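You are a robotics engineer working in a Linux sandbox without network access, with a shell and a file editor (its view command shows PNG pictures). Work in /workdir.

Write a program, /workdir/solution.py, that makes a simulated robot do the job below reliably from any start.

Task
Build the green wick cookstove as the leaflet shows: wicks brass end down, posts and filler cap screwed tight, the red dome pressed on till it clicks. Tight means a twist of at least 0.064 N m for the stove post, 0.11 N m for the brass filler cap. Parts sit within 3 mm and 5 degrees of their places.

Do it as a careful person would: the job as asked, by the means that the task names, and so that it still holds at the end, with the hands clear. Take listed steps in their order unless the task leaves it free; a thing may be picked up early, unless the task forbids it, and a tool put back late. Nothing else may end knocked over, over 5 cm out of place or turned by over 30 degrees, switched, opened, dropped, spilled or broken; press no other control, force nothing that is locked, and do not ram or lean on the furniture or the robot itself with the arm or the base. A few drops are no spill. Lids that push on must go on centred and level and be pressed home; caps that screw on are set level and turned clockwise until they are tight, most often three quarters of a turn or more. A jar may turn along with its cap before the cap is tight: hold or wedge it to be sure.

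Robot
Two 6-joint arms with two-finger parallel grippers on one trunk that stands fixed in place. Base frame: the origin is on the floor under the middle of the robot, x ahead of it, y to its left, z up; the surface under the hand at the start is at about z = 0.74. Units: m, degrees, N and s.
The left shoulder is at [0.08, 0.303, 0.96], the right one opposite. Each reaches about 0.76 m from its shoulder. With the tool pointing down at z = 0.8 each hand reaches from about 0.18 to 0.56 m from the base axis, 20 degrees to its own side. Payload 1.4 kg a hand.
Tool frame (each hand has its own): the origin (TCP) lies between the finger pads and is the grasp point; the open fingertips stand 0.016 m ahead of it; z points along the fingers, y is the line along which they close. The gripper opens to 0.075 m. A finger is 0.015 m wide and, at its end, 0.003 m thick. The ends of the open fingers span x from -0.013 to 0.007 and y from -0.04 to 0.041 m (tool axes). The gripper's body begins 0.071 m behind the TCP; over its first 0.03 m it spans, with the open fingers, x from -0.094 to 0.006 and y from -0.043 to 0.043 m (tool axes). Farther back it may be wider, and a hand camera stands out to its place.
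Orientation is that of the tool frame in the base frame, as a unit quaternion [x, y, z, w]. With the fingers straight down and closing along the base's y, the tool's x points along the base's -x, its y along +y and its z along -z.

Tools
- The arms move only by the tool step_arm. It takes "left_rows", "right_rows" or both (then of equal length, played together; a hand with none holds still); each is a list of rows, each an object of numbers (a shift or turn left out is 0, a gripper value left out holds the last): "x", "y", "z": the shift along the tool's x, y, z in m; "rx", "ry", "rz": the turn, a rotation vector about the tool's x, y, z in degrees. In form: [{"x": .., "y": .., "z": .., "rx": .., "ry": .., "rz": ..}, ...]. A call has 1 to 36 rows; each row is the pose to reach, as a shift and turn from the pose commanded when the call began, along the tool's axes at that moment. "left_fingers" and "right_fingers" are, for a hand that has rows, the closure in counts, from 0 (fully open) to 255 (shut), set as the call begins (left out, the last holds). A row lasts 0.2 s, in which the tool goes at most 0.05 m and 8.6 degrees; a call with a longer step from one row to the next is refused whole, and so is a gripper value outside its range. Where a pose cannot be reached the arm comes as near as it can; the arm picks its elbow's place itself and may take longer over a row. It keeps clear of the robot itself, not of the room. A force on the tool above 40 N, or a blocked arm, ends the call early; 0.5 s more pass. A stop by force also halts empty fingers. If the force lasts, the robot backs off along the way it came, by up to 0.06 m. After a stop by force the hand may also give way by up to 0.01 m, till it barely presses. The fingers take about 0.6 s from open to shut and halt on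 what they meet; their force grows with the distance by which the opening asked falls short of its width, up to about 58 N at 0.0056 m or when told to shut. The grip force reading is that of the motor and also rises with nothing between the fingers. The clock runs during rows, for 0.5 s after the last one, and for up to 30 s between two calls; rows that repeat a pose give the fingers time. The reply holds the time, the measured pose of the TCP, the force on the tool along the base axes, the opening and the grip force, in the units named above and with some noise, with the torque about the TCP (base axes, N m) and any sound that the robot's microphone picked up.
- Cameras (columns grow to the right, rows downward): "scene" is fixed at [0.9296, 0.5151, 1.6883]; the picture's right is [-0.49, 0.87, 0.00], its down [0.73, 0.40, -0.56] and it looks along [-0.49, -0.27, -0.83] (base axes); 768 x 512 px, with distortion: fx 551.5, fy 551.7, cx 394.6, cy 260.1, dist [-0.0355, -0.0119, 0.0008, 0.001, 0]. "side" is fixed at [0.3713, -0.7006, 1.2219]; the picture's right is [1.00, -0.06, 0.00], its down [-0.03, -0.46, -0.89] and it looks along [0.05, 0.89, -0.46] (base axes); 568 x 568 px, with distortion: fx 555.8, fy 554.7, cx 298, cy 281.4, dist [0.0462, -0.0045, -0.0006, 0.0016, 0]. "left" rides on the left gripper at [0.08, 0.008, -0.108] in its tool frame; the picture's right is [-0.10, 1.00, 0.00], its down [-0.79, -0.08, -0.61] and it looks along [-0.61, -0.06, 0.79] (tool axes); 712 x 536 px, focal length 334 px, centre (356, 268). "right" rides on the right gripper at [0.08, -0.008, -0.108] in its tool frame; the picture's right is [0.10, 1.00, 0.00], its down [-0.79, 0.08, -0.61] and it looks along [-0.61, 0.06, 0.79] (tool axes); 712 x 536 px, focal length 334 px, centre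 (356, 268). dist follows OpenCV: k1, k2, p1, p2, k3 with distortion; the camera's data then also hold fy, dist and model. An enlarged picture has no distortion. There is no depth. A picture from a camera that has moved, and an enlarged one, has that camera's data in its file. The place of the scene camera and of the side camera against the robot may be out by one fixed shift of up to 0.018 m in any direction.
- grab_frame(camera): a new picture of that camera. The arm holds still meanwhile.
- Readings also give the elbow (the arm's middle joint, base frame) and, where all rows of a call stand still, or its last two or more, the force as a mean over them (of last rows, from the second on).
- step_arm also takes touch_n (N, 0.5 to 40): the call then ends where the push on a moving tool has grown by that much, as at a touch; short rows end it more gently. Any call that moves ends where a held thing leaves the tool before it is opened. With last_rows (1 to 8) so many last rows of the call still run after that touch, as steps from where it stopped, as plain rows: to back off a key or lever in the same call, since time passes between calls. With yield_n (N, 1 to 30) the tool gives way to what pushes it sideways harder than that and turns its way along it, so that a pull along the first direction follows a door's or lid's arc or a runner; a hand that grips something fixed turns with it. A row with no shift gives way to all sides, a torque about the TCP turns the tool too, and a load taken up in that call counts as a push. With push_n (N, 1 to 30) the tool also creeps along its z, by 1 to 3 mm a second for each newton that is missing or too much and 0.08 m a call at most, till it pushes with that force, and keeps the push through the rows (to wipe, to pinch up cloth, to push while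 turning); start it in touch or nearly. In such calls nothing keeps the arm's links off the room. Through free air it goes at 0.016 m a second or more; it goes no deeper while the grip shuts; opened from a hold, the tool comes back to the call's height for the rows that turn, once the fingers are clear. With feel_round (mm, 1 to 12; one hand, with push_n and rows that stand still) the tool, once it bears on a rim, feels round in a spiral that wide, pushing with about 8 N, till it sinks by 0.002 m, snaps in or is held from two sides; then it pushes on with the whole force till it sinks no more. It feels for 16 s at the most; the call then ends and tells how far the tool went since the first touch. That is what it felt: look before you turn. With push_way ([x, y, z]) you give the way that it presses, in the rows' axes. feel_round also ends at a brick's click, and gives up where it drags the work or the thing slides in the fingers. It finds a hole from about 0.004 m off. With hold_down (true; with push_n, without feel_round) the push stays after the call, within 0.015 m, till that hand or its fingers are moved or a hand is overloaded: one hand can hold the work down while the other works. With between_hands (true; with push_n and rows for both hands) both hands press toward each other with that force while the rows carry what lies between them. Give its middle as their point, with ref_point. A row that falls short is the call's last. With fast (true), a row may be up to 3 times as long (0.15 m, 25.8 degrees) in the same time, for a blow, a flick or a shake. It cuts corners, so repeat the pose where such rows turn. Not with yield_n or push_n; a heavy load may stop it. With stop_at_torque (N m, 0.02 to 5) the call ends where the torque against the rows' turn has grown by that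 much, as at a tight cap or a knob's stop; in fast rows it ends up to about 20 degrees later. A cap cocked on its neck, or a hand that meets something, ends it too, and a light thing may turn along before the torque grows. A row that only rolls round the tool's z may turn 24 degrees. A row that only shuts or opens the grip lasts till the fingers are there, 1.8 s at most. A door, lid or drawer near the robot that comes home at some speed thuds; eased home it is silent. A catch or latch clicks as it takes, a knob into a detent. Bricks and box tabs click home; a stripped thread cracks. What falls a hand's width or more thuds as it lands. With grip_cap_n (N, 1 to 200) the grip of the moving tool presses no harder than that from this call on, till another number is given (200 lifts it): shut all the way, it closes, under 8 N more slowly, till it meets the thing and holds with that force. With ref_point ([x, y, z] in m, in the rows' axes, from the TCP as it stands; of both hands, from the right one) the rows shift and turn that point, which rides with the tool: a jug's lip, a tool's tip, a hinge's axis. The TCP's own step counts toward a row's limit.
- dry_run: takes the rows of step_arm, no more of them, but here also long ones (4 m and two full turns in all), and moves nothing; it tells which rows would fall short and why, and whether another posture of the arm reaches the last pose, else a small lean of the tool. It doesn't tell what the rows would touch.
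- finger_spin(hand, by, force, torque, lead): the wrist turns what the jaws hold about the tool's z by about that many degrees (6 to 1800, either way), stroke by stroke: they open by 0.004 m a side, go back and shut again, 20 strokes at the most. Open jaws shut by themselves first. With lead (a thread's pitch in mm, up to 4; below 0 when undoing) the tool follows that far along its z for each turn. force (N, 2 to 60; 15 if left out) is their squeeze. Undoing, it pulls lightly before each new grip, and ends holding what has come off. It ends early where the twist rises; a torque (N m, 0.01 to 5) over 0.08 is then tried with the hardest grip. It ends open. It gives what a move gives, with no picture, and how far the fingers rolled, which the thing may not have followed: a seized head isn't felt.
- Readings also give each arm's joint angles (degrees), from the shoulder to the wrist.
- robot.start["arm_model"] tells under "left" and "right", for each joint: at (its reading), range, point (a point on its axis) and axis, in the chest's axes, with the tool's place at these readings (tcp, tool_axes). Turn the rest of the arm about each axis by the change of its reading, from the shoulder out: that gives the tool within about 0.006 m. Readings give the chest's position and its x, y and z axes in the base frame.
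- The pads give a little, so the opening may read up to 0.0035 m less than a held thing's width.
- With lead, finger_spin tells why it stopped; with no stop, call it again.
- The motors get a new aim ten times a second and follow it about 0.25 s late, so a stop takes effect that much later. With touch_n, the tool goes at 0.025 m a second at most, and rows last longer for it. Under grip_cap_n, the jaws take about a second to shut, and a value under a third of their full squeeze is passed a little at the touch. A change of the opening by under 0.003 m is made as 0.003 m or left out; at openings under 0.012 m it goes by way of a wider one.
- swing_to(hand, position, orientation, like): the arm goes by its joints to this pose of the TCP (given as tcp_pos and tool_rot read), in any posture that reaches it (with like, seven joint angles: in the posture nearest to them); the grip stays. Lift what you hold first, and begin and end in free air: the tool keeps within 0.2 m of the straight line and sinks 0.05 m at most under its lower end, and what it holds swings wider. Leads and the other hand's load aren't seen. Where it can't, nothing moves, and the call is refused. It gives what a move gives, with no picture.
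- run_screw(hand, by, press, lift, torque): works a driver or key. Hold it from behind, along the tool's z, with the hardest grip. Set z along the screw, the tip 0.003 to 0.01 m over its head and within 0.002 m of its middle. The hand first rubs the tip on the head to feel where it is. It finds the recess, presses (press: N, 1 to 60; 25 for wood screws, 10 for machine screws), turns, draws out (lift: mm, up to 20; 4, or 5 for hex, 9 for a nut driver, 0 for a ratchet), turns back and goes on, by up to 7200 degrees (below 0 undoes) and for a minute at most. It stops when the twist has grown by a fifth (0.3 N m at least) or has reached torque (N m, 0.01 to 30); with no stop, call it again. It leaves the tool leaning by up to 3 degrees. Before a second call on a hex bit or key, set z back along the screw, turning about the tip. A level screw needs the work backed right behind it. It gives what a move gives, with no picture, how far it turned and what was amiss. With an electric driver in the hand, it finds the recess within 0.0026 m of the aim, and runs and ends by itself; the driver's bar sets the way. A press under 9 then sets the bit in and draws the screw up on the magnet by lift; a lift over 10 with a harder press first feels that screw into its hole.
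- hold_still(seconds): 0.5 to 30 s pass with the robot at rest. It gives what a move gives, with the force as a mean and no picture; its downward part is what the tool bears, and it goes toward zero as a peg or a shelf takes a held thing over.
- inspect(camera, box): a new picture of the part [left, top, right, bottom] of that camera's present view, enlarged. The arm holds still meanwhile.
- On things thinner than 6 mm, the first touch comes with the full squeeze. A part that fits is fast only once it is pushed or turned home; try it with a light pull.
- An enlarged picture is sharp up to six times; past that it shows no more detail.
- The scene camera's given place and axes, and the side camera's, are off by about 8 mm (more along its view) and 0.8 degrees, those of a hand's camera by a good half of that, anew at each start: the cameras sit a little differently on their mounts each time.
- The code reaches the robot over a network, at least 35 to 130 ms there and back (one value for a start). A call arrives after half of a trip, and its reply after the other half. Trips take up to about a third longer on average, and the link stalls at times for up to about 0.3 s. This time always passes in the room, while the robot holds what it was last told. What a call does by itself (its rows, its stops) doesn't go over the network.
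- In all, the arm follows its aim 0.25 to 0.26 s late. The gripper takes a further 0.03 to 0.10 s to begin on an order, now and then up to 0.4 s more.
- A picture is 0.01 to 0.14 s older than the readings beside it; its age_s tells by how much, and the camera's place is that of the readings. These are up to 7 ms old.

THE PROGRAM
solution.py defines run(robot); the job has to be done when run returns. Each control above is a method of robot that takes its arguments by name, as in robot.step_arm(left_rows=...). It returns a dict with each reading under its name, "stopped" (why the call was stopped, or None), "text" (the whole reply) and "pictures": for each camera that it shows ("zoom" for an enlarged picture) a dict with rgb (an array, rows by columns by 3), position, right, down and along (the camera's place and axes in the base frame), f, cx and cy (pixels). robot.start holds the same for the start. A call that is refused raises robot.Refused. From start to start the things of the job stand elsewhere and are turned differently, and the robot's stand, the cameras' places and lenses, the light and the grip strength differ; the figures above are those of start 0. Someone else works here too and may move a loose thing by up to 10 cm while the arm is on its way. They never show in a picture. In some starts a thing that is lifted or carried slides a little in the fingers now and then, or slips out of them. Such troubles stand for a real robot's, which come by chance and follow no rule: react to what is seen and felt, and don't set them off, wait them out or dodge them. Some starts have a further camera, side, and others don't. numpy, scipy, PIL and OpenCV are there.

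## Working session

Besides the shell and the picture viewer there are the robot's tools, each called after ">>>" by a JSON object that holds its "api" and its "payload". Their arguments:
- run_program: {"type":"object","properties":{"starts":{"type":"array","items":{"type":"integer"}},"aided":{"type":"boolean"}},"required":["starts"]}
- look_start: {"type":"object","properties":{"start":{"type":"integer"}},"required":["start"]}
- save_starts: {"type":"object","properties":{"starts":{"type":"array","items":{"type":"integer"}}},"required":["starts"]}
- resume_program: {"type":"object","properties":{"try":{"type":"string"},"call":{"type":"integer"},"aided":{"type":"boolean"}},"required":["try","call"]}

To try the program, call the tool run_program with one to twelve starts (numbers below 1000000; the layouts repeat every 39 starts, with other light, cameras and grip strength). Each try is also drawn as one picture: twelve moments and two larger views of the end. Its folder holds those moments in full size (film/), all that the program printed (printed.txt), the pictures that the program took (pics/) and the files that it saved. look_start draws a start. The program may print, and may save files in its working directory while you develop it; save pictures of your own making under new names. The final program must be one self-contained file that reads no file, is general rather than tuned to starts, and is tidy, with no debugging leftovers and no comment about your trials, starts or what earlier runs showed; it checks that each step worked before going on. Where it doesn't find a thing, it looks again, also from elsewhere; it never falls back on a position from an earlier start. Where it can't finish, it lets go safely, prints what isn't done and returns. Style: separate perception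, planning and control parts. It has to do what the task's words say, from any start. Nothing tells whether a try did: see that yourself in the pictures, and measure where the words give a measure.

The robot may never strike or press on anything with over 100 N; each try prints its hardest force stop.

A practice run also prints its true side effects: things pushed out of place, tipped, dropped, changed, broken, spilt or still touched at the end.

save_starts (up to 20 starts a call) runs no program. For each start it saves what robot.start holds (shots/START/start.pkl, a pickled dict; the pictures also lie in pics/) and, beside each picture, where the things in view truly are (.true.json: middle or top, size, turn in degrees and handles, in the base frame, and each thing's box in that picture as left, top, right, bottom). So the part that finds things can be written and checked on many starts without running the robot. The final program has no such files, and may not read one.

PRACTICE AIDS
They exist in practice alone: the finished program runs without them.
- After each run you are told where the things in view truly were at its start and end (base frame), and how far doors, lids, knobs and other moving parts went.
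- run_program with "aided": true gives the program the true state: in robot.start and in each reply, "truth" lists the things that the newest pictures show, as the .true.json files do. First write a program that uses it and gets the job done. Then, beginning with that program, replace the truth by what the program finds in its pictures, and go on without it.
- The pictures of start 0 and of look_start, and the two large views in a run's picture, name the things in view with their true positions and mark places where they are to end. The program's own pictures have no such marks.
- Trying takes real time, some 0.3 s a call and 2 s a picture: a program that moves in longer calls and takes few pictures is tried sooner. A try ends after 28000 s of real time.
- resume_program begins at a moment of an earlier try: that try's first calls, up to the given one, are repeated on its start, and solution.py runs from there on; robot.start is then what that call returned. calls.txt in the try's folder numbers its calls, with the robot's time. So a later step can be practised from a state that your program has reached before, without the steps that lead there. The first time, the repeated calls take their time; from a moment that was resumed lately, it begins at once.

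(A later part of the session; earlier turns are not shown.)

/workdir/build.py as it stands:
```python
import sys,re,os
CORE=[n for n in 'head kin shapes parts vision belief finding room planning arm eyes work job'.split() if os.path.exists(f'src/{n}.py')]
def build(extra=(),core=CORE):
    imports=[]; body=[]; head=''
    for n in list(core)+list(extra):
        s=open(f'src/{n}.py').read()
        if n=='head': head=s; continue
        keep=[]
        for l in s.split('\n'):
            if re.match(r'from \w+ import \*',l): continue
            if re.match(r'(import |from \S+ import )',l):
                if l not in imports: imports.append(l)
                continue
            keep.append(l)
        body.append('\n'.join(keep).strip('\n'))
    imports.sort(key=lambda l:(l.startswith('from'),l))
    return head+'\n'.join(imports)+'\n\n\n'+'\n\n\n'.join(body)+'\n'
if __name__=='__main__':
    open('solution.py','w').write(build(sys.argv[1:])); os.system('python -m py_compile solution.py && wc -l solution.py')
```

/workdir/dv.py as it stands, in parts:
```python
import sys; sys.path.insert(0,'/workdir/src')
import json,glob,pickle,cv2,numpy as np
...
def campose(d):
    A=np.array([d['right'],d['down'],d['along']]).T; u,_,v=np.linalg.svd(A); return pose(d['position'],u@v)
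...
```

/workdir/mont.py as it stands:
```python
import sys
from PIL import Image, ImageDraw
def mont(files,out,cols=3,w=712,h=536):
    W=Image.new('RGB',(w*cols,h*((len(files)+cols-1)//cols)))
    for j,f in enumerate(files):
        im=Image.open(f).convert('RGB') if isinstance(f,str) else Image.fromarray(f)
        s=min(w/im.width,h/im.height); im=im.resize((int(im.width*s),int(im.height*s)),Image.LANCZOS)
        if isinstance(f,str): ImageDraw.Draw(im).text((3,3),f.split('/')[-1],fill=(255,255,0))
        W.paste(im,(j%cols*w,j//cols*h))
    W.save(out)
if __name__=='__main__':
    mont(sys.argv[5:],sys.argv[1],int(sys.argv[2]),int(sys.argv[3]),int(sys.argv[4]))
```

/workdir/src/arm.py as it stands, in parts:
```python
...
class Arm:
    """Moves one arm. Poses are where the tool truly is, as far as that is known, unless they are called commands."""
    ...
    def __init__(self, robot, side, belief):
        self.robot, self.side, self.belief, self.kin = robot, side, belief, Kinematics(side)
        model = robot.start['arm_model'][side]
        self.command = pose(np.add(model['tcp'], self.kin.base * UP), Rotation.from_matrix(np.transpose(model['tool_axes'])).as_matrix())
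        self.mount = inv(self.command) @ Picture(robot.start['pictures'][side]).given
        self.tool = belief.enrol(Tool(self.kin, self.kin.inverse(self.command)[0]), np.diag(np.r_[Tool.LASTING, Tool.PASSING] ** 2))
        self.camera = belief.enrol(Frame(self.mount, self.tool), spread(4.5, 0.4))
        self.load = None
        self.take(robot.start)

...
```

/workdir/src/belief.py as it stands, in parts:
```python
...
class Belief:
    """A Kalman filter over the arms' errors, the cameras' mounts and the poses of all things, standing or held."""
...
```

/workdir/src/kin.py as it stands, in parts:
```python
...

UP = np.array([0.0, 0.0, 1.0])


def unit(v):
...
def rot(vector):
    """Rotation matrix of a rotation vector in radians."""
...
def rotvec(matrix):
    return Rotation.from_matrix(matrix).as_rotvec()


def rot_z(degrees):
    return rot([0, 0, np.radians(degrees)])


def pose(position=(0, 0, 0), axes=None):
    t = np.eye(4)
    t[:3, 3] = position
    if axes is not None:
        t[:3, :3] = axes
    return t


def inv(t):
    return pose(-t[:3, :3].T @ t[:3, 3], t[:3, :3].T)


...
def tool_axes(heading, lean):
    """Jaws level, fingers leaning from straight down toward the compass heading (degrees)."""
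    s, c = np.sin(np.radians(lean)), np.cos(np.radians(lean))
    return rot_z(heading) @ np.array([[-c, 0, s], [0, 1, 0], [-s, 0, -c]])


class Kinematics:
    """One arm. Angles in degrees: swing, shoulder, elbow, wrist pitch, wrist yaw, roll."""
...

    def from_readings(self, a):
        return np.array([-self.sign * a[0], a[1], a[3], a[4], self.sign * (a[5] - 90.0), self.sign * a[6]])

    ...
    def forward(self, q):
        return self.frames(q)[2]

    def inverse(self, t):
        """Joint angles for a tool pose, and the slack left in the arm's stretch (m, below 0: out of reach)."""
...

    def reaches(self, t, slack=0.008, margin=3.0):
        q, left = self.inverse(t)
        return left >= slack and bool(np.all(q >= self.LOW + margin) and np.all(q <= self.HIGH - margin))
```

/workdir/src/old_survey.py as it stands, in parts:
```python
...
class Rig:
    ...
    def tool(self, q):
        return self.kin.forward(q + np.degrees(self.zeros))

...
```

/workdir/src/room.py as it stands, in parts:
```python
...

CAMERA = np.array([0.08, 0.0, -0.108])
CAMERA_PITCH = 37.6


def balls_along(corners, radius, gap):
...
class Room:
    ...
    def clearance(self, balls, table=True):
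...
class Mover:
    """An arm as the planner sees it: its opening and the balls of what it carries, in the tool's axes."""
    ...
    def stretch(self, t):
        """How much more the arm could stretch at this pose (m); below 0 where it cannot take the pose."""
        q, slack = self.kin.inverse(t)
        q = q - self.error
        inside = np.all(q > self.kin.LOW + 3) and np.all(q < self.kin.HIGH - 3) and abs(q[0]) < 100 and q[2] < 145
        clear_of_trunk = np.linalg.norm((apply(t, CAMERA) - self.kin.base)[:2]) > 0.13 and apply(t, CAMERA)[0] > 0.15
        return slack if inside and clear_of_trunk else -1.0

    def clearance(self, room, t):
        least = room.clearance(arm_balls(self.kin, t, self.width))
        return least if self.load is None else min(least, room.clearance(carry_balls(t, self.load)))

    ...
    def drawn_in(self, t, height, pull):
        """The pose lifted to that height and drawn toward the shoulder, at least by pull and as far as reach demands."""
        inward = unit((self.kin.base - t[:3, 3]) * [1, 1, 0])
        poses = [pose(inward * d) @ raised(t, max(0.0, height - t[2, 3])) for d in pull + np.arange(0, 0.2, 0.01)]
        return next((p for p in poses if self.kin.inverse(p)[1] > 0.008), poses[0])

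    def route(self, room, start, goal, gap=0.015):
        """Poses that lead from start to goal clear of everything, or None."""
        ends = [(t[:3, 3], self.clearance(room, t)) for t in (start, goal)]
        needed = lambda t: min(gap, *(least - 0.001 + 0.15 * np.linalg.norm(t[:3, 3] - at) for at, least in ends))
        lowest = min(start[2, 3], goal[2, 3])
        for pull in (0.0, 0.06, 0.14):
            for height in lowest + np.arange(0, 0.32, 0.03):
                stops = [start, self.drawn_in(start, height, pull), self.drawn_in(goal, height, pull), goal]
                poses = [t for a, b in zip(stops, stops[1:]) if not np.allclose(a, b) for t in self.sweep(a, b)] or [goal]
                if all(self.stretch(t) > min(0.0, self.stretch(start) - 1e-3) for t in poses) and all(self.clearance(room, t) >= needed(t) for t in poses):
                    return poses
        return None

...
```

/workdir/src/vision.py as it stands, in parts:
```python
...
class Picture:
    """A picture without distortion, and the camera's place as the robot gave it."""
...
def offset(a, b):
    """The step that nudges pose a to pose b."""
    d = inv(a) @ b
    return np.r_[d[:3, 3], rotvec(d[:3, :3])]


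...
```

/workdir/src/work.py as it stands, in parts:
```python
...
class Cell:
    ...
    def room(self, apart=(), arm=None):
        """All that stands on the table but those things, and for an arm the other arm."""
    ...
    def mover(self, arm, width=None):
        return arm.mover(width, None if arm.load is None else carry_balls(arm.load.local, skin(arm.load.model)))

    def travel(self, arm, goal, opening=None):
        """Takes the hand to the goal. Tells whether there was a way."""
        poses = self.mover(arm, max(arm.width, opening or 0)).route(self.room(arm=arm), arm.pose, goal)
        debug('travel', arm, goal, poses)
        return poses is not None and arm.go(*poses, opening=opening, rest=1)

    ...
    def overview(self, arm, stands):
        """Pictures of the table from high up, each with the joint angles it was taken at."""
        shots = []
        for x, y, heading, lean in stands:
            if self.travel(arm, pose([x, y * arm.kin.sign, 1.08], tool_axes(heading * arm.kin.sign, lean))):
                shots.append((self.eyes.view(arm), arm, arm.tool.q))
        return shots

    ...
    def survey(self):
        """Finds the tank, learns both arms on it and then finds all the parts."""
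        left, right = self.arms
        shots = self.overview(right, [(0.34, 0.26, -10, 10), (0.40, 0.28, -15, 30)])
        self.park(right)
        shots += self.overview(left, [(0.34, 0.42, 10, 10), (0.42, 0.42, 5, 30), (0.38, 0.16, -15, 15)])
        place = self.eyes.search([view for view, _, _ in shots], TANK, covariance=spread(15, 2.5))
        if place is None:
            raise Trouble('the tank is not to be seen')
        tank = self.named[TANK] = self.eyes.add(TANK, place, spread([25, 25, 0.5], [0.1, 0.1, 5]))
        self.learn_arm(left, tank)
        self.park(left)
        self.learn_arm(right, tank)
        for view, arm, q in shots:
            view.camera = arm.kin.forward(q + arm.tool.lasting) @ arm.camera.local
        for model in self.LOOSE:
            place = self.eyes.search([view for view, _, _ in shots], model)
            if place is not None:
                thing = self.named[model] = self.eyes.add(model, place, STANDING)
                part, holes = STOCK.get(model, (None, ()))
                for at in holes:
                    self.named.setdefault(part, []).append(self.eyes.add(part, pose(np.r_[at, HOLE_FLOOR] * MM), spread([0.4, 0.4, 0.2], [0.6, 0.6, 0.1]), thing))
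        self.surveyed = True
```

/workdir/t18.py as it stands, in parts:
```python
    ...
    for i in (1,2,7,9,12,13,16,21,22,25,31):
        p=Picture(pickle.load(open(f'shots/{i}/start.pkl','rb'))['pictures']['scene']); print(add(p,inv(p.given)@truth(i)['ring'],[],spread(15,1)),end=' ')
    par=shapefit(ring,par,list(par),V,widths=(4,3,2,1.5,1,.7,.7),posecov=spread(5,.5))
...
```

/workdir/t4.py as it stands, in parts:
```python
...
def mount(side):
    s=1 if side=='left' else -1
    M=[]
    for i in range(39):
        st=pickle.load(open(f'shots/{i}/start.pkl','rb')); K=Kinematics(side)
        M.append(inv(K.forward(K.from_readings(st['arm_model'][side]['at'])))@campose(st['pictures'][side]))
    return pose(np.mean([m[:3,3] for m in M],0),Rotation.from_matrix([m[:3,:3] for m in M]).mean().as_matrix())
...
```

```bash
cd /workdir; python - <<'E'
s=open('/workdir/src/work.py').read()
s=s.replace('''        for x, y, heading, lean in stands:
            if self.travel(arm, pose([x, y * arm.kin.sign, 1.08], tool_axes(heading * arm.kin.sign, lean))):''','''        for x, y, z, heading, lean in stands:
            if self.travel(arm, pose([x, y * arm.kin.sign, z], tool_axes(heading * arm.kin.sign, lean))):''')
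s=s.replace("[(0.34, 0.26, -10, 10), (0.40, 0.28, -15, 30)]","[(0.32, 0.14, 1.02, -10, 7), (0.38, 0.22, 1.08, -10, 26)]").replace("[(0.34, 0.42, 10, 10), (0.42, 0.42, 5, 30), (0.38, 0.16, -15, 15)]","[(0.32, 0.48, 1.02, 10, 7), (0.40, 0.42, 1.08, 5, 26), (0.34, 0.16, 1.02, -10, 9)]")
open('/workdir/src/work.py','w').write(s)
import sys; sys.path.insert(0,'/workdir/src')
from work import *
K=Kinematics('left'); m=Mover(K,np.zeros(6),.075)
for x,y,z,h,l in [(0.32, 0.14, 1.02, -10, 7), (0.38, 0.22, 1.08, -10, 26),(0.32, 0.48, 1.02, 10, 7), (0.40, 0.42, 1.08, 5, 26), (0.34, 0.16, 1.02, -10, 9)]:
    t=pose([x,y,z],tool_axes(h,l)); print(K.inverse(t),m.stretch(t))
import pickle
for i in range(0,39,4):
    st=pickle.load(open(f'shots/{i}/start.pkl','rb')); b=Belief()
    class Rb: start=st
    for s in ('left','right'):
        a=Arm(Rb,s,b); print(i,s,a.mount[:3,3].round(4),a.tool.q.round(0),round(a.mover().stretch(a.pose),3),end=' ')
    print()
E
python build.py devrec exp4
```

```text
(array([-30.09790297,  11.01795855,  82.51190851,  79.89253058,
         2.40009971,  19.95996465]), np.float64(0.09010730580567505)) 0.09010730580567505
(array([-14.48979003,   1.98735729,  80.51241784,  71.56954116,
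         1.96656683,   4.03698301]), np.float64(0.08508968252959592)) 0.08508968252959592
(array([ 33.03553966,  13.4814283 ,  79.48766504,  80.58417088,
        -2.73334182, -22.88157473]), np.float64(0.08256884330089759)) 0.08256884330089759
(array([ 20.89150287,   9.46370254,  72.08740957,  73.31797163,
        -6.89402391, -14.35310505]), np.float64(0.06540510443107644)) 0.06540510443107644
(array([-25.70105834,  11.0253472 ,  82.42115237,  77.88412112,
         2.42628564,  15.51712031]), np.float64(0.08987673843426897)) 0.08987673843426897
0 left [ 0.0798  0.0075 -0.1075] [ 8.  4. 88. 88.  0. -9.] -1.0 0 right [ 0.0799 -0.0082 -0.1079] [ 49.  27.  71.  82.  -0. -48.] 0.064 
4 left [ 0.0793  0.0082 -0.1075] [ 40.   5.  89.  86.   0. -40.] -1.0 4 right [ 0.0794 -0.0079 -0.108 ] [ 32.  17.  84.  78.  -0. -32.] 0.094 
8 left [ 0.0801  0.0072 -0.1074] [ 47.   4.  91.  85.   0. -47.] -1.0 8 right [ 0.08   -0.0081 -0.1079] [-20.   6.  99.  75.  -0.  19.] 0.136 
12 left [ 0.08    0.0083 -0.1075] [ 43.   4. 100.  75.   1. -43.] -1.0 12 right [ 0.0798 -0.0075 -0.1079] [ 42.  14.  89.  77.  -0. -42.] 0.108 
16 left [ 0.0806  0.0077 -0.1075] [ 43.   4. 100.  75.   1. -43.] -1.0 16 right [ 0.0802 -0.0077 -0.108 ] [-23.   5. 100.  75.  -0.  23.] 0.138 
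20 left [ 0.0802  0.0079 -0.1077] [ 40.   4. 100.  75.   1. -39.] 0.139 20 right [ 0.08   -0.0078 -0.1079] [ 40.  10.  84.  86.  -0. -40.] -1.0 
24 left [ 0.0804  0.0079 -0.1074] [ 39.   4.  90.  86.   0. -39.] -1.0 24 right [ 0.0799 -0.0076 -0.108 ] [-27.   5. 100.  75.  -1.  27.] 0.14 
28 left [ 0.0792  0.0078 -0.1073] [ 4. 11. 93. 77. -0. -5.] 0.118 28 right [ 0.0793 -0.008  -0.1079] [ 47.  24.  76.  80.   0. -47.] 0.073 
32 left [ 0.0803  0.0079 -0.1074] [ 52.   2. 102.  76.   0. -52.] -1.0 32 right [ 0.08   -0.0077 -0.108 ] [ 46.  21.  79.  79.   0. -46.] 0.081 
36 left [ 0.0798  0.0074 -0.1074] [-28.  11.  83.  86.  -0.  27.] -1.0 36 right [ 0.08   -0.0081 -0.1079] [ 33.  19.  82.  79.  -0. -33.] 0.09 
1317 solution.py
```

```bash
cd /workdir; python - <<'E'
from dv import *
from arm import *
Ms={'left':[],'right':[]}
for i in range(39):
    st=pickle.load(open(f'shots/{i}/start.pkl','rb'))
    for s in Ms:
        K=Kinematics(s); rd=pose(st[s+'_tcp_pos'],K.forward(K.from_readings(st[s+'_joint angles']))[:3,:3]); Ms[s].append(inv(rd)@campose(st['pictures'][s]))
M={}
for s,v in Ms.items():
    a=np.array([np.r_[m[:3,3]*1e3,np.degrees(rotvec(m[:3,:3]))] for m in v]); print(s,a.mean(0),a.std(0)); M[s]=pose(a.mean(0)[:3]/1e3,rot(np.radians(a.mean(0)[3:]))); print(M[s])
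log=pickle.load(open('runs/005_start0/log.pkl','rb')); E=[];K=Kinematics('left')
for n,k,r,p in log:
    if n=='step_arm': last=r
    if n=='grab_frame' and 'left' in p:
        rd=pose(last['left_tcp_pos'],K.forward(K.from_readings(last['left_joint angles']))[:3,:3]); E.append(offset(rd,campose(p['left'])@inv(M['left']))*np.r_[[1e3]*3,[57.3]*3])
print(np.mean(E,0),np.std(E,0),np.abs(E).max(0))
E
```

```text
left [  79.8727    7.8429 -107.4559  -28.4475  -31.3601   91.7869] [0.4709 0.3459 0.3487 0.0688 0.0621 0.0526]
[[-0.0978 -0.787  -0.6091  0.0799]
 [ 0.9952 -0.0775 -0.0597  0.0078]
 [-0.0002 -0.612   0.7908 -0.1075]
 [ 0.      0.      0.      1.    ]]
right [  79.8293   -7.7496 -107.915   -30.5542  -27.7168   81.1164] [0.3569 0.27   0.1976 0.0672 0.0775 0.0525]
[[ 0.0972 -0.7872 -0.609   0.0798]
 [ 0.9953  0.0769  0.0595 -0.0077]
 [ 0.     -0.6119  0.7909 -0.1079]
 [ 0.      0.      0.      1.    ]]
[-0.1101 -0.1675 -0.0702  0.003  -0.023  -0.0349] [0.2899 0.2276 0.1908 0.0532 0.0455 0.0454] [0.5977 0.5749 0.5108 0.1231 0.1238 0.1289]
```

```bash
cd /workdir; python - <<'E'
s=open('/workdir/src/arm.py').read()
a=s.index("        model = robot.start['arm_model']"); b=s.index("        self.tool = belief")
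s=s[:a]+'''        self.mount = self.kin.camera_mount()
        self.command = Picture(robot.start['pictures'][side]).given @ inv(self.mount)
'''+s[b:]
open('/workdir/src/arm.py','w').write(s)
s=open('/workdir/src/kin.py').read()
s=s.replace('''    def from_readings(self, a):''','''    def camera_mount(self):
        axes = rot_z(5.59 * self.sign) @ rot([0, -np.radians(CAMERA_PITCH), 0]) @ rot_z(90)
        return pose(CAMERA + (0, 0.0078 * self.sign, 0), axes)

    def from_readings(self, a):''').replace("UP = np.array([0.0, 0.0, 1.0])\n","UP = np.array([0.0, 0.0, 1.0])\nCAMERA, CAMERA_PITCH = np.array([0.0798, 0.0, -0.1077]), 37.73\n")
a=s.index("\n    def reaches")
s=s[:a]
open('/workdir/src/kin.py','w').write(s)
s=open('/workdir/src/room.py').read()
s=s.replace('''CAMERA = np.array([0.08, 0.0, -0.108])
CAMERA_PITCH = 37.6

''','')
s=s.replace('''        return next((p for p in poses if self.kin.inverse(p)[1] > 0.008), poses[0])
''','''        t = next((p for p in poses if self.kin.inverse(p)[1] > 0.008), poses[0])
        bent = max(0.0, self.kin.inverse(t)[0][3] - 78) * (self.load is None)
        return t @ pose(axes=rot([0, -np.radians(bent), 0]))
''')
s=s.replace('''                if all(self.stretch(t) > min(0.0, self.stretch(start) - 1e-3) for t in poses) and all(self.clearance(room, t) >= needed(t) for t in poses):''',
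'''                if all(self.stretch(t) > 0 for t in poses[2:] or poses[-1:]) and all(self.clearance(room, t) >= needed(t) for t in poses):''')
open('/workdir/src/room.py','w').write(s)
import sys; sys.path.insert(0,'/workdir/src')
from kin import *
print(Kinematics('left').camera_mount().round(4),Kinematics('right').camera_mount().round(4))
E
python build.py devrec exp4
```

```text
[[-0.0974 -0.7871 -0.609   0.0798]
 [ 0.9952 -0.077  -0.0596  0.0078]
 [ 0.     -0.6119  0.7909 -0.1077]
 [ 0.      0.      0.      1.    ]] [[ 0.0974 -0.7871 -0.609   0.0798]
 [ 0.9952  0.077   0.0596 -0.0078]
 [ 0.     -0.6119  0.7909 -0.1077]
 [ 0.      0.      0.      1.    ]]
1315 solution.py
```

>>> {"api": "run_program", "payload": {"starts": [0,31]}}

```text
start 0: the program ran to its end; ended at 89 s after 44 calls; force stops 0; side effects: none; picture: runs/008_start0/film.png
truly, at the start (base frame, m): green stove tank middle [0.509, 0.112, 0.792], turned -79.0 degrees; stove wick middle [0.33, 0.43, 0.783], turned -95.0 degrees; stove wick middle [0.327, 0.395, 0.783], turned -95.0 degrees; stove wick middle [0.324, 0.359, 0.783], turned -95.0 degrees; stove wick middle [0.32, 0.323, 0.783], turned -95.0 degrees; stove wick middle [0.37, 0.427, 0.783], turned -95.0 degrees; stove wick middle [0.367, 0.391, 0.783], turned -95.0 degrees; stove wick middle [0.364, 0.355, 0.783], turned -95.0 degrees; stove wick middle [0.36, 0.319, 0.783], turned -95.0 degrees; inner burner sleeve middle [0.35, 0.645, 0.772], turned -65.0 degrees; outer burner sleeve middle [0.496, 0.637, 0.78], turned 54.0 degrees; green heat shield middle [0.583, 0.427, 0.787], turned -147.0 degrees; flame spreader middle [0.315, 0.193, 0.754], turned -15.0 degrees; black pot ring middle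 [0.633, -0.182, 0.752], turned -89.0 degrees; stove post middle [0.316, -0.103, 0.826], turned -85.0 degrees; stove post middle [0.32, -0.147, 0.826], turned -85.0 degrees
truly, at the end (base frame, m): green stove tank middle [0.509, 0.112, 0.792], turned -79.0 degrees; stove wick middle [0.33, 0.43, 0.783], turned -95.0 degrees; stove wick middle [0.327, 0.395, 0.783], turned -95.0 degrees; stove wick middle [0.324, 0.359, 0.783], turned -95.0 degrees; stove wick middle [0.32, 0.323, 0.783], turned -95.0 degrees; stove wick middle [0.37, 0.427, 0.783], turned -95.0 degrees; stove wick middle [0.367, 0.391, 0.783], turned -95.0 degrees; stove wick middle [0.364, 0.355, 0.783], turned -95.0 degrees; stove wick middle [0.36, 0.319, 0.783], turned -95.0 degrees; inner burner sleeve middle [0.35, 0.645, 0.772], turned -65.0 degrees; outer burner sleeve middle [0.496, 0.637, 0.78], turned 54.0 degrees; green heat shield middle [0.583, 0.427, 0.787], turned -147.0 degrees; flame spreader middle [0.315, 0.193, 0.754], turned -15.0 degrees; black pot ring middle [0.633, -0.182, 0.752], turned -89.0 degrees; stove post middle [0.316, -0.103, 0.826], turned -85.0 degrees; stove post middle [0.32, -0.147, 0.826], turned -85.0 degrees
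17 [-0.32 -0.76 -0.65 -0.06  0.03  0.06]
[28 11] obs tank f334 score 0.82 n559 [ 0.03  0.54  0.56  0.17 -0.11 -0.03]
[28 13] search heat shield 0.57 0.81 (591 423) | 0.54 0.86 (588 424) | 0.31 0.33 (516 277) | 0.30 0.15 (505 421) | 0.27 0.11 (537 426)
[28 15] search pot ring 0.71 0.84 (629 -191) | 0.44 0.85 (629 -187) | 0.28 0.77 (630 -186) | 0.16 0.79 (628 -183)
[28 19] search wick block 0.45 0.80 (349 373) | 0.30 0.33 (333 -149) | 0.23 0.22 (332 -135) | 0.22 0.37 (320 410) | 0.22 0.21 (333 -142)
[28 23] search post block 0.43 0.70 (323 -163) | 0.42 0.69 (323 -162) | 0.41 0.82 (322 -150) | 0.19 0.25 (365 -182) | 0.18 0.31 (365 -148)
[28 24] search outer sleeve 0.54 0.75 (508 635) | 0.36 0.24 (461 608) | 0.32 0.69 (504 633) | 0.25 0.24 (518 -430) | 0.24 0.36 (307 202)
[28 26] search inner sleeve 0.73 0.73 (359 644) | 0.43 0.28 (510 -142) | 0.43 0.34 (313 -71) | 0.40 0.73 (359 644) | 0.38 0.29 (345 232)
[28 27] search flame spreader 0.71 0.85 (316 189) | 0.50 0.78 (317 190) | 0.32 0.00 (606 -24) | 0.32 0.92 (319 191) | 0.32 0.00 (592 -6)
[28 28] search red dome 0.70 0.75 (304 29) | 0.69 0.60 (309 32) | 0.16 0.00 (550 352) | 0.16 0.00 (896 598) | 0.16 0.00 (518 -50)
[28 29] search filler cap 0.67 0.72 (314 101) | 0.63 0.74 (310 93) | 0.26 0.00 (626 30) | 0.23 0.00 (558 -20) | 0.18 0.00 (630 -6)
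left [-0.38 -0.04  0.02 -1.04 -1.29 -3.51] [ 0.99  2.96  6.4   0.05 -0.28  0.04]
right [-0.69  0.35  0.    0.88  0.25  0.76] [-4.12  2.23  1.93  0.35  0.15  0.04]
tank [511.45 107.56 740.06] -79
heat shield [587.52 424.14 740.  ] 0
pot ring [ 629.24 -190.64  740.  ] 31
wick block [349.49 372.76 740.  ] 84
post block [ 322.11 -150.46  740.  ] 95
outer sleeve [508.16 634.89 740.  ] 0
inner sleeve [358.58 643.77 740.  ] 0
flame spreader [315.97 188.84 740.  ] 0
red dome [304.08  29.27 740.  ] 0
filler cap [309.55  93.04 740.  ] 0
[30 29] obs pot ring f543 score 0.49 n604 [ 2.85  0.75 -3.04 -0.4   0.16  0.32]
[32 30] obs pot ring f517 score 0.44 n626 [ 2.94  0.91 -1.94 -0.46 -0.78  0.21]
[34 30] obs red dome f1662 score 0.40 n163 [-7.74 -0.29 13.86  1.33 -1.07 -0.13]
[36 30] obs red dome f1657 score 0.42 n167 [-2.86 -8.53  9.84  0.91 -0.73 -0.06]
[38 30] obs filler cap f1672 score 0.48 n310 [-4.37  5.37 12.86  1.08 -2.15 -0.52]
[40 30] obs filler cap f1672 score 0.52 n282 [-0.38 -2.55  8.34 -0.72  0.21 -0.2 ]
[42 30] obs post block f1162 score 0.72 n372 [-2.44 -5.17 -8.41 -0.55  0.59 -0.21]
[44 30] obs post block f962 score 0.57 n352 [ 1.56  4.06  5.1   0.32 -1.01 -0.39]

start 31: the program ran to its end; ended at 7 s after 5 calls; force stops 0; side effects: none; picture: runs/008_start31/film.png
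truly, at the start (base frame, m): green stove tank middle [0.679, 0.152, 0.792], turned -11.0 degrees; stove wick middle [0.512, 0.444, 0.783], turned -101.0 degrees; stove wick middle [0.505, 0.408, 0.783], turned -101.0 degrees; stove wick middle [0.498, 0.373, 0.783], turned -101.0 degrees; stove wick middle [0.491, 0.338, 0.783], turned -101.0 degrees; stove wick middle [0.551, 0.436, 0.783], turned -101.0 degrees; stove wick middle [0.544, 0.401, 0.783], turned -101.0 degrees; stove wick middle [0.537, 0.365, 0.783], turned -101.0 degrees; stove wick middle [0.53, 0.33, 0.783], turned -101.0 degrees; inner burner sleeve middle [0.635, 0.523, 0.772], turned -4.0 degrees; outer burner sleeve middle [0.742, 0.589, 0.78], turned 82.0 degrees; green heat shield middle [0.681, 0.386, 0.787], turned 147.0 degrees; flame spreader middle [0.467, 0.191, 0.754], turned -14.0 degrees; black pot ring middle [0.745, -0.197, 0.752], turned 108.0 degrees; stove post middle [0.51, -0.141, 0.826], turned -95.0 degrees; stove post middle [0.506, -0.185, 0.826], turned -95.0 degrees
truly, at the end (base frame, m): green stove tank middle [0.679, 0.152, 0.792], turned -11.0 degrees; stove wick middle [0.512, 0.444, 0.783], turned -101.0 degrees; stove wick middle [0.505, 0.408, 0.783], turned -101.0 degrees; stove wick middle [0.498, 0.373, 0.783], turned -101.0 degrees; stove wick middle [0.491, 0.338, 0.783], turned -101.0 degrees; stove wick middle [0.551, 0.436, 0.783], turned -101.0 degrees; stove wick middle [0.544, 0.401, 0.783], turned -101.0 degrees; stove wick middle [0.537, 0.365, 0.783], turned -101.0 degrees; stove wick middle [0.53, 0.33, 0.783], turned -101.0 degrees; inner burner sleeve middle [0.635, 0.523, 0.772], turned -4.0 degrees; outer burner sleeve middle [0.742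, 0.589, 0.78], turned 82.0 degrees; green heat shield middle [0.681, 0.386, 0.787], turned 147.0 degrees; flame spreader middle [0.467, 0.191, 0.754], turned -14.0 degrees; black pot ring middle [0.745, -0.197, 0.752], turned 108.0 degrees; stove post middle [0.51, -0.141, 0.826], turned -95.0 degrees; stove post middle [0.506, -0.185, 0.826], turned -95.0 degrees
98]
[5 8] NO ROUTE left [0.21 0.51 1.02] [0.54 0.21 1.01]
[5 8] NO ROUTE left [0.21 0.51 1.02] [0.53 0.14 1.01]
[5 8] NO ROUTE left [0.21 0.51 1.02] [0.58 0.17 0.97]
[5 8] NO ROUTE left [0.21 0.51 1.02] [0.57 0.17 0.96]
[5 8] NO ROUTE left [0.21 0.51 1.02] [0.48 0.03 0.95]
[5 8] NO ROUTE left [0.21 0.51 1.02] [0.56 0.08 0.96]
[5 9] NO ROUTE left [0.21 0.51 1.02] [0.48 0.09 0.99]
[5 9] NO ROUTE left [0.21 0.51 1.02] [0.57 0.12 0.98]
[5 9] NO ROUTE left [0.21 0.51 1.02] [0.51 0.14 1.02]
[5 9] NO ROUTE left [0.21 0.51 1.02] [0.51 0.14 0.97]
[5 9] NO ROUTE left [0.21 0.51 1.02] [0.58 0.14 0.96]
[5 9] NO ROUTE left [0.21 0.51 1.02] [0.41 0.14 0.97]
[5 9] NO ROUTE left [0.21 0.51 1.02] [0.5  0.14 0.98]
[5 9] NO ROUTE left [0.21 0.51 1.02] [0.54 0.14 0.99]
[5 10] NO ROUTE left [0.21 0.51 1.02] [0.51 0.18 0.97]
[5 10] NO ROUTE left [0.21 0.51 1.02] [0.57 0.17 0.96]
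[5 10] NO ROUTE left [0.21 0.51 1.02] [0.55 0.33 0.95]
[5 10] NO ROUTE left [0.21 0.51 1.02] [0.6  0.25 0.96]
[5 10] NO ROUTE left [0.21 0.51 1.02] [0.53 0.28 0.99]
[5 10] NO ROUTE left [0.21 0.51 1.02] [0.6  0.21 0.98]
[5 10] NO ROUTE left [0.21 0.51 1.02] [0.53 0.22 1.02]
[5 10] NO ROUTE left [0.21 0.51 1.02] [0.56 0.17 0.98]
[5 11] NO ROUTE left [0.21 0.51 1.02] [0.53 0.18 0.96]
[5 11] NO ROUTE left [0.21 0.51 1.02] [0.57 0.2  0.98]
[5 11] NO ROUTE left [0.21 0.51 1.02] [0.55 0.14 0.98]
[5 11] NO ROUTE left [0.21 0.51 1.02] [0.51 0.18 1.03]
[5 11] NO ROUTE left [0.21 0.51 1.02] [0.54 0.22 0.96]
[5 11] NO ROUTE left [0.21 0.51 1.02] [0.54 0.27 0.98]
[5 11] NO ROUTE left [0.21 0.51 1.02] [0.6  0.21 0.97]
[5 11] NO ROUTE left [0.21 0.51 1.02] [0.51 0.23 0.98]
[5 12] NO ROUTE left [0.21 0.51 1.02] [0.58 0.23 0.95]
[5 12] NO ROUTE left [0.21 0.51 1.02] [0.58 0.19 0.97]
[5 12] NO ROUTE left [0.21 0.51 1.02] [0.49 0.32 1.03]
[5 12] NO ROUTE left [0.21 0.51 1.02] [0.5  0.1  0.98]
[5 12] NO ROUTE left [0.21 0.51 1.02] [0.58 0.12 0.97]
[5 12] NO ROUTE left [0.21 0.51 1.02] [0.49 0.14 0.98]
[5 12] NO ROUTE left [0.21 0.51 1.02] [0.55 0.11 0.95]
[5 12] NO ROUTE left [0.21 0.51 1.02] [0.57 0.14 0.97]
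[5 13] NO ROUTE left [0.21 0.51 1.02] [0.43 0.08 1.03]
Traceback (most recent call last):
  File "solution.py", line 1300, in run
    cell.survey()
    ~~~~~~~~~~~^^
  File "solution.py", line 1220, in survey
    self.learn_arm(left, tank)
    ~~~~~~~~~~~~~~^^^^^^^^^^^^
  File "solution.py", line 1208, in learn_arm
    raise Trouble('the tank does not show clearly')
<run_path>.Trouble: the tank does not show clearly
```

```bash
cd /workdir; ls; wc -l src/*.py 2>/dev/null
```

```text
__pycache__
build.py
dv.py
fit1.py
mont.py
pics
prof.py
runs
shapefit.py
shots
solution.py
src
start0
t1.py
t10.py
t11.py
t12.py
t13.py
t14.py
t15.py
t16.py
t17.py
t18.py
t2.py
t3.py
t4.py
t5.py
t6.py
t7.py
t8.py
t9.py
v
   72 src/arm.py
  122 src/belief.py
   60 src/devrec.py
   32 src/exp1.py
   59 src/exp2.py
   39 src/exp3.py
   31 src/exp3a.py
   20 src/exp4.py
   25 src/exp_base.py
   94 src/eyes.py
  112 src/finding.py
  124 src/kin.py
   92 src/old_survey.py
  105 src/parts.py
  151 src/room.py
  180 src/shapes.py
  183 src/vision.py
   94 src/work.py
 1595 total
```

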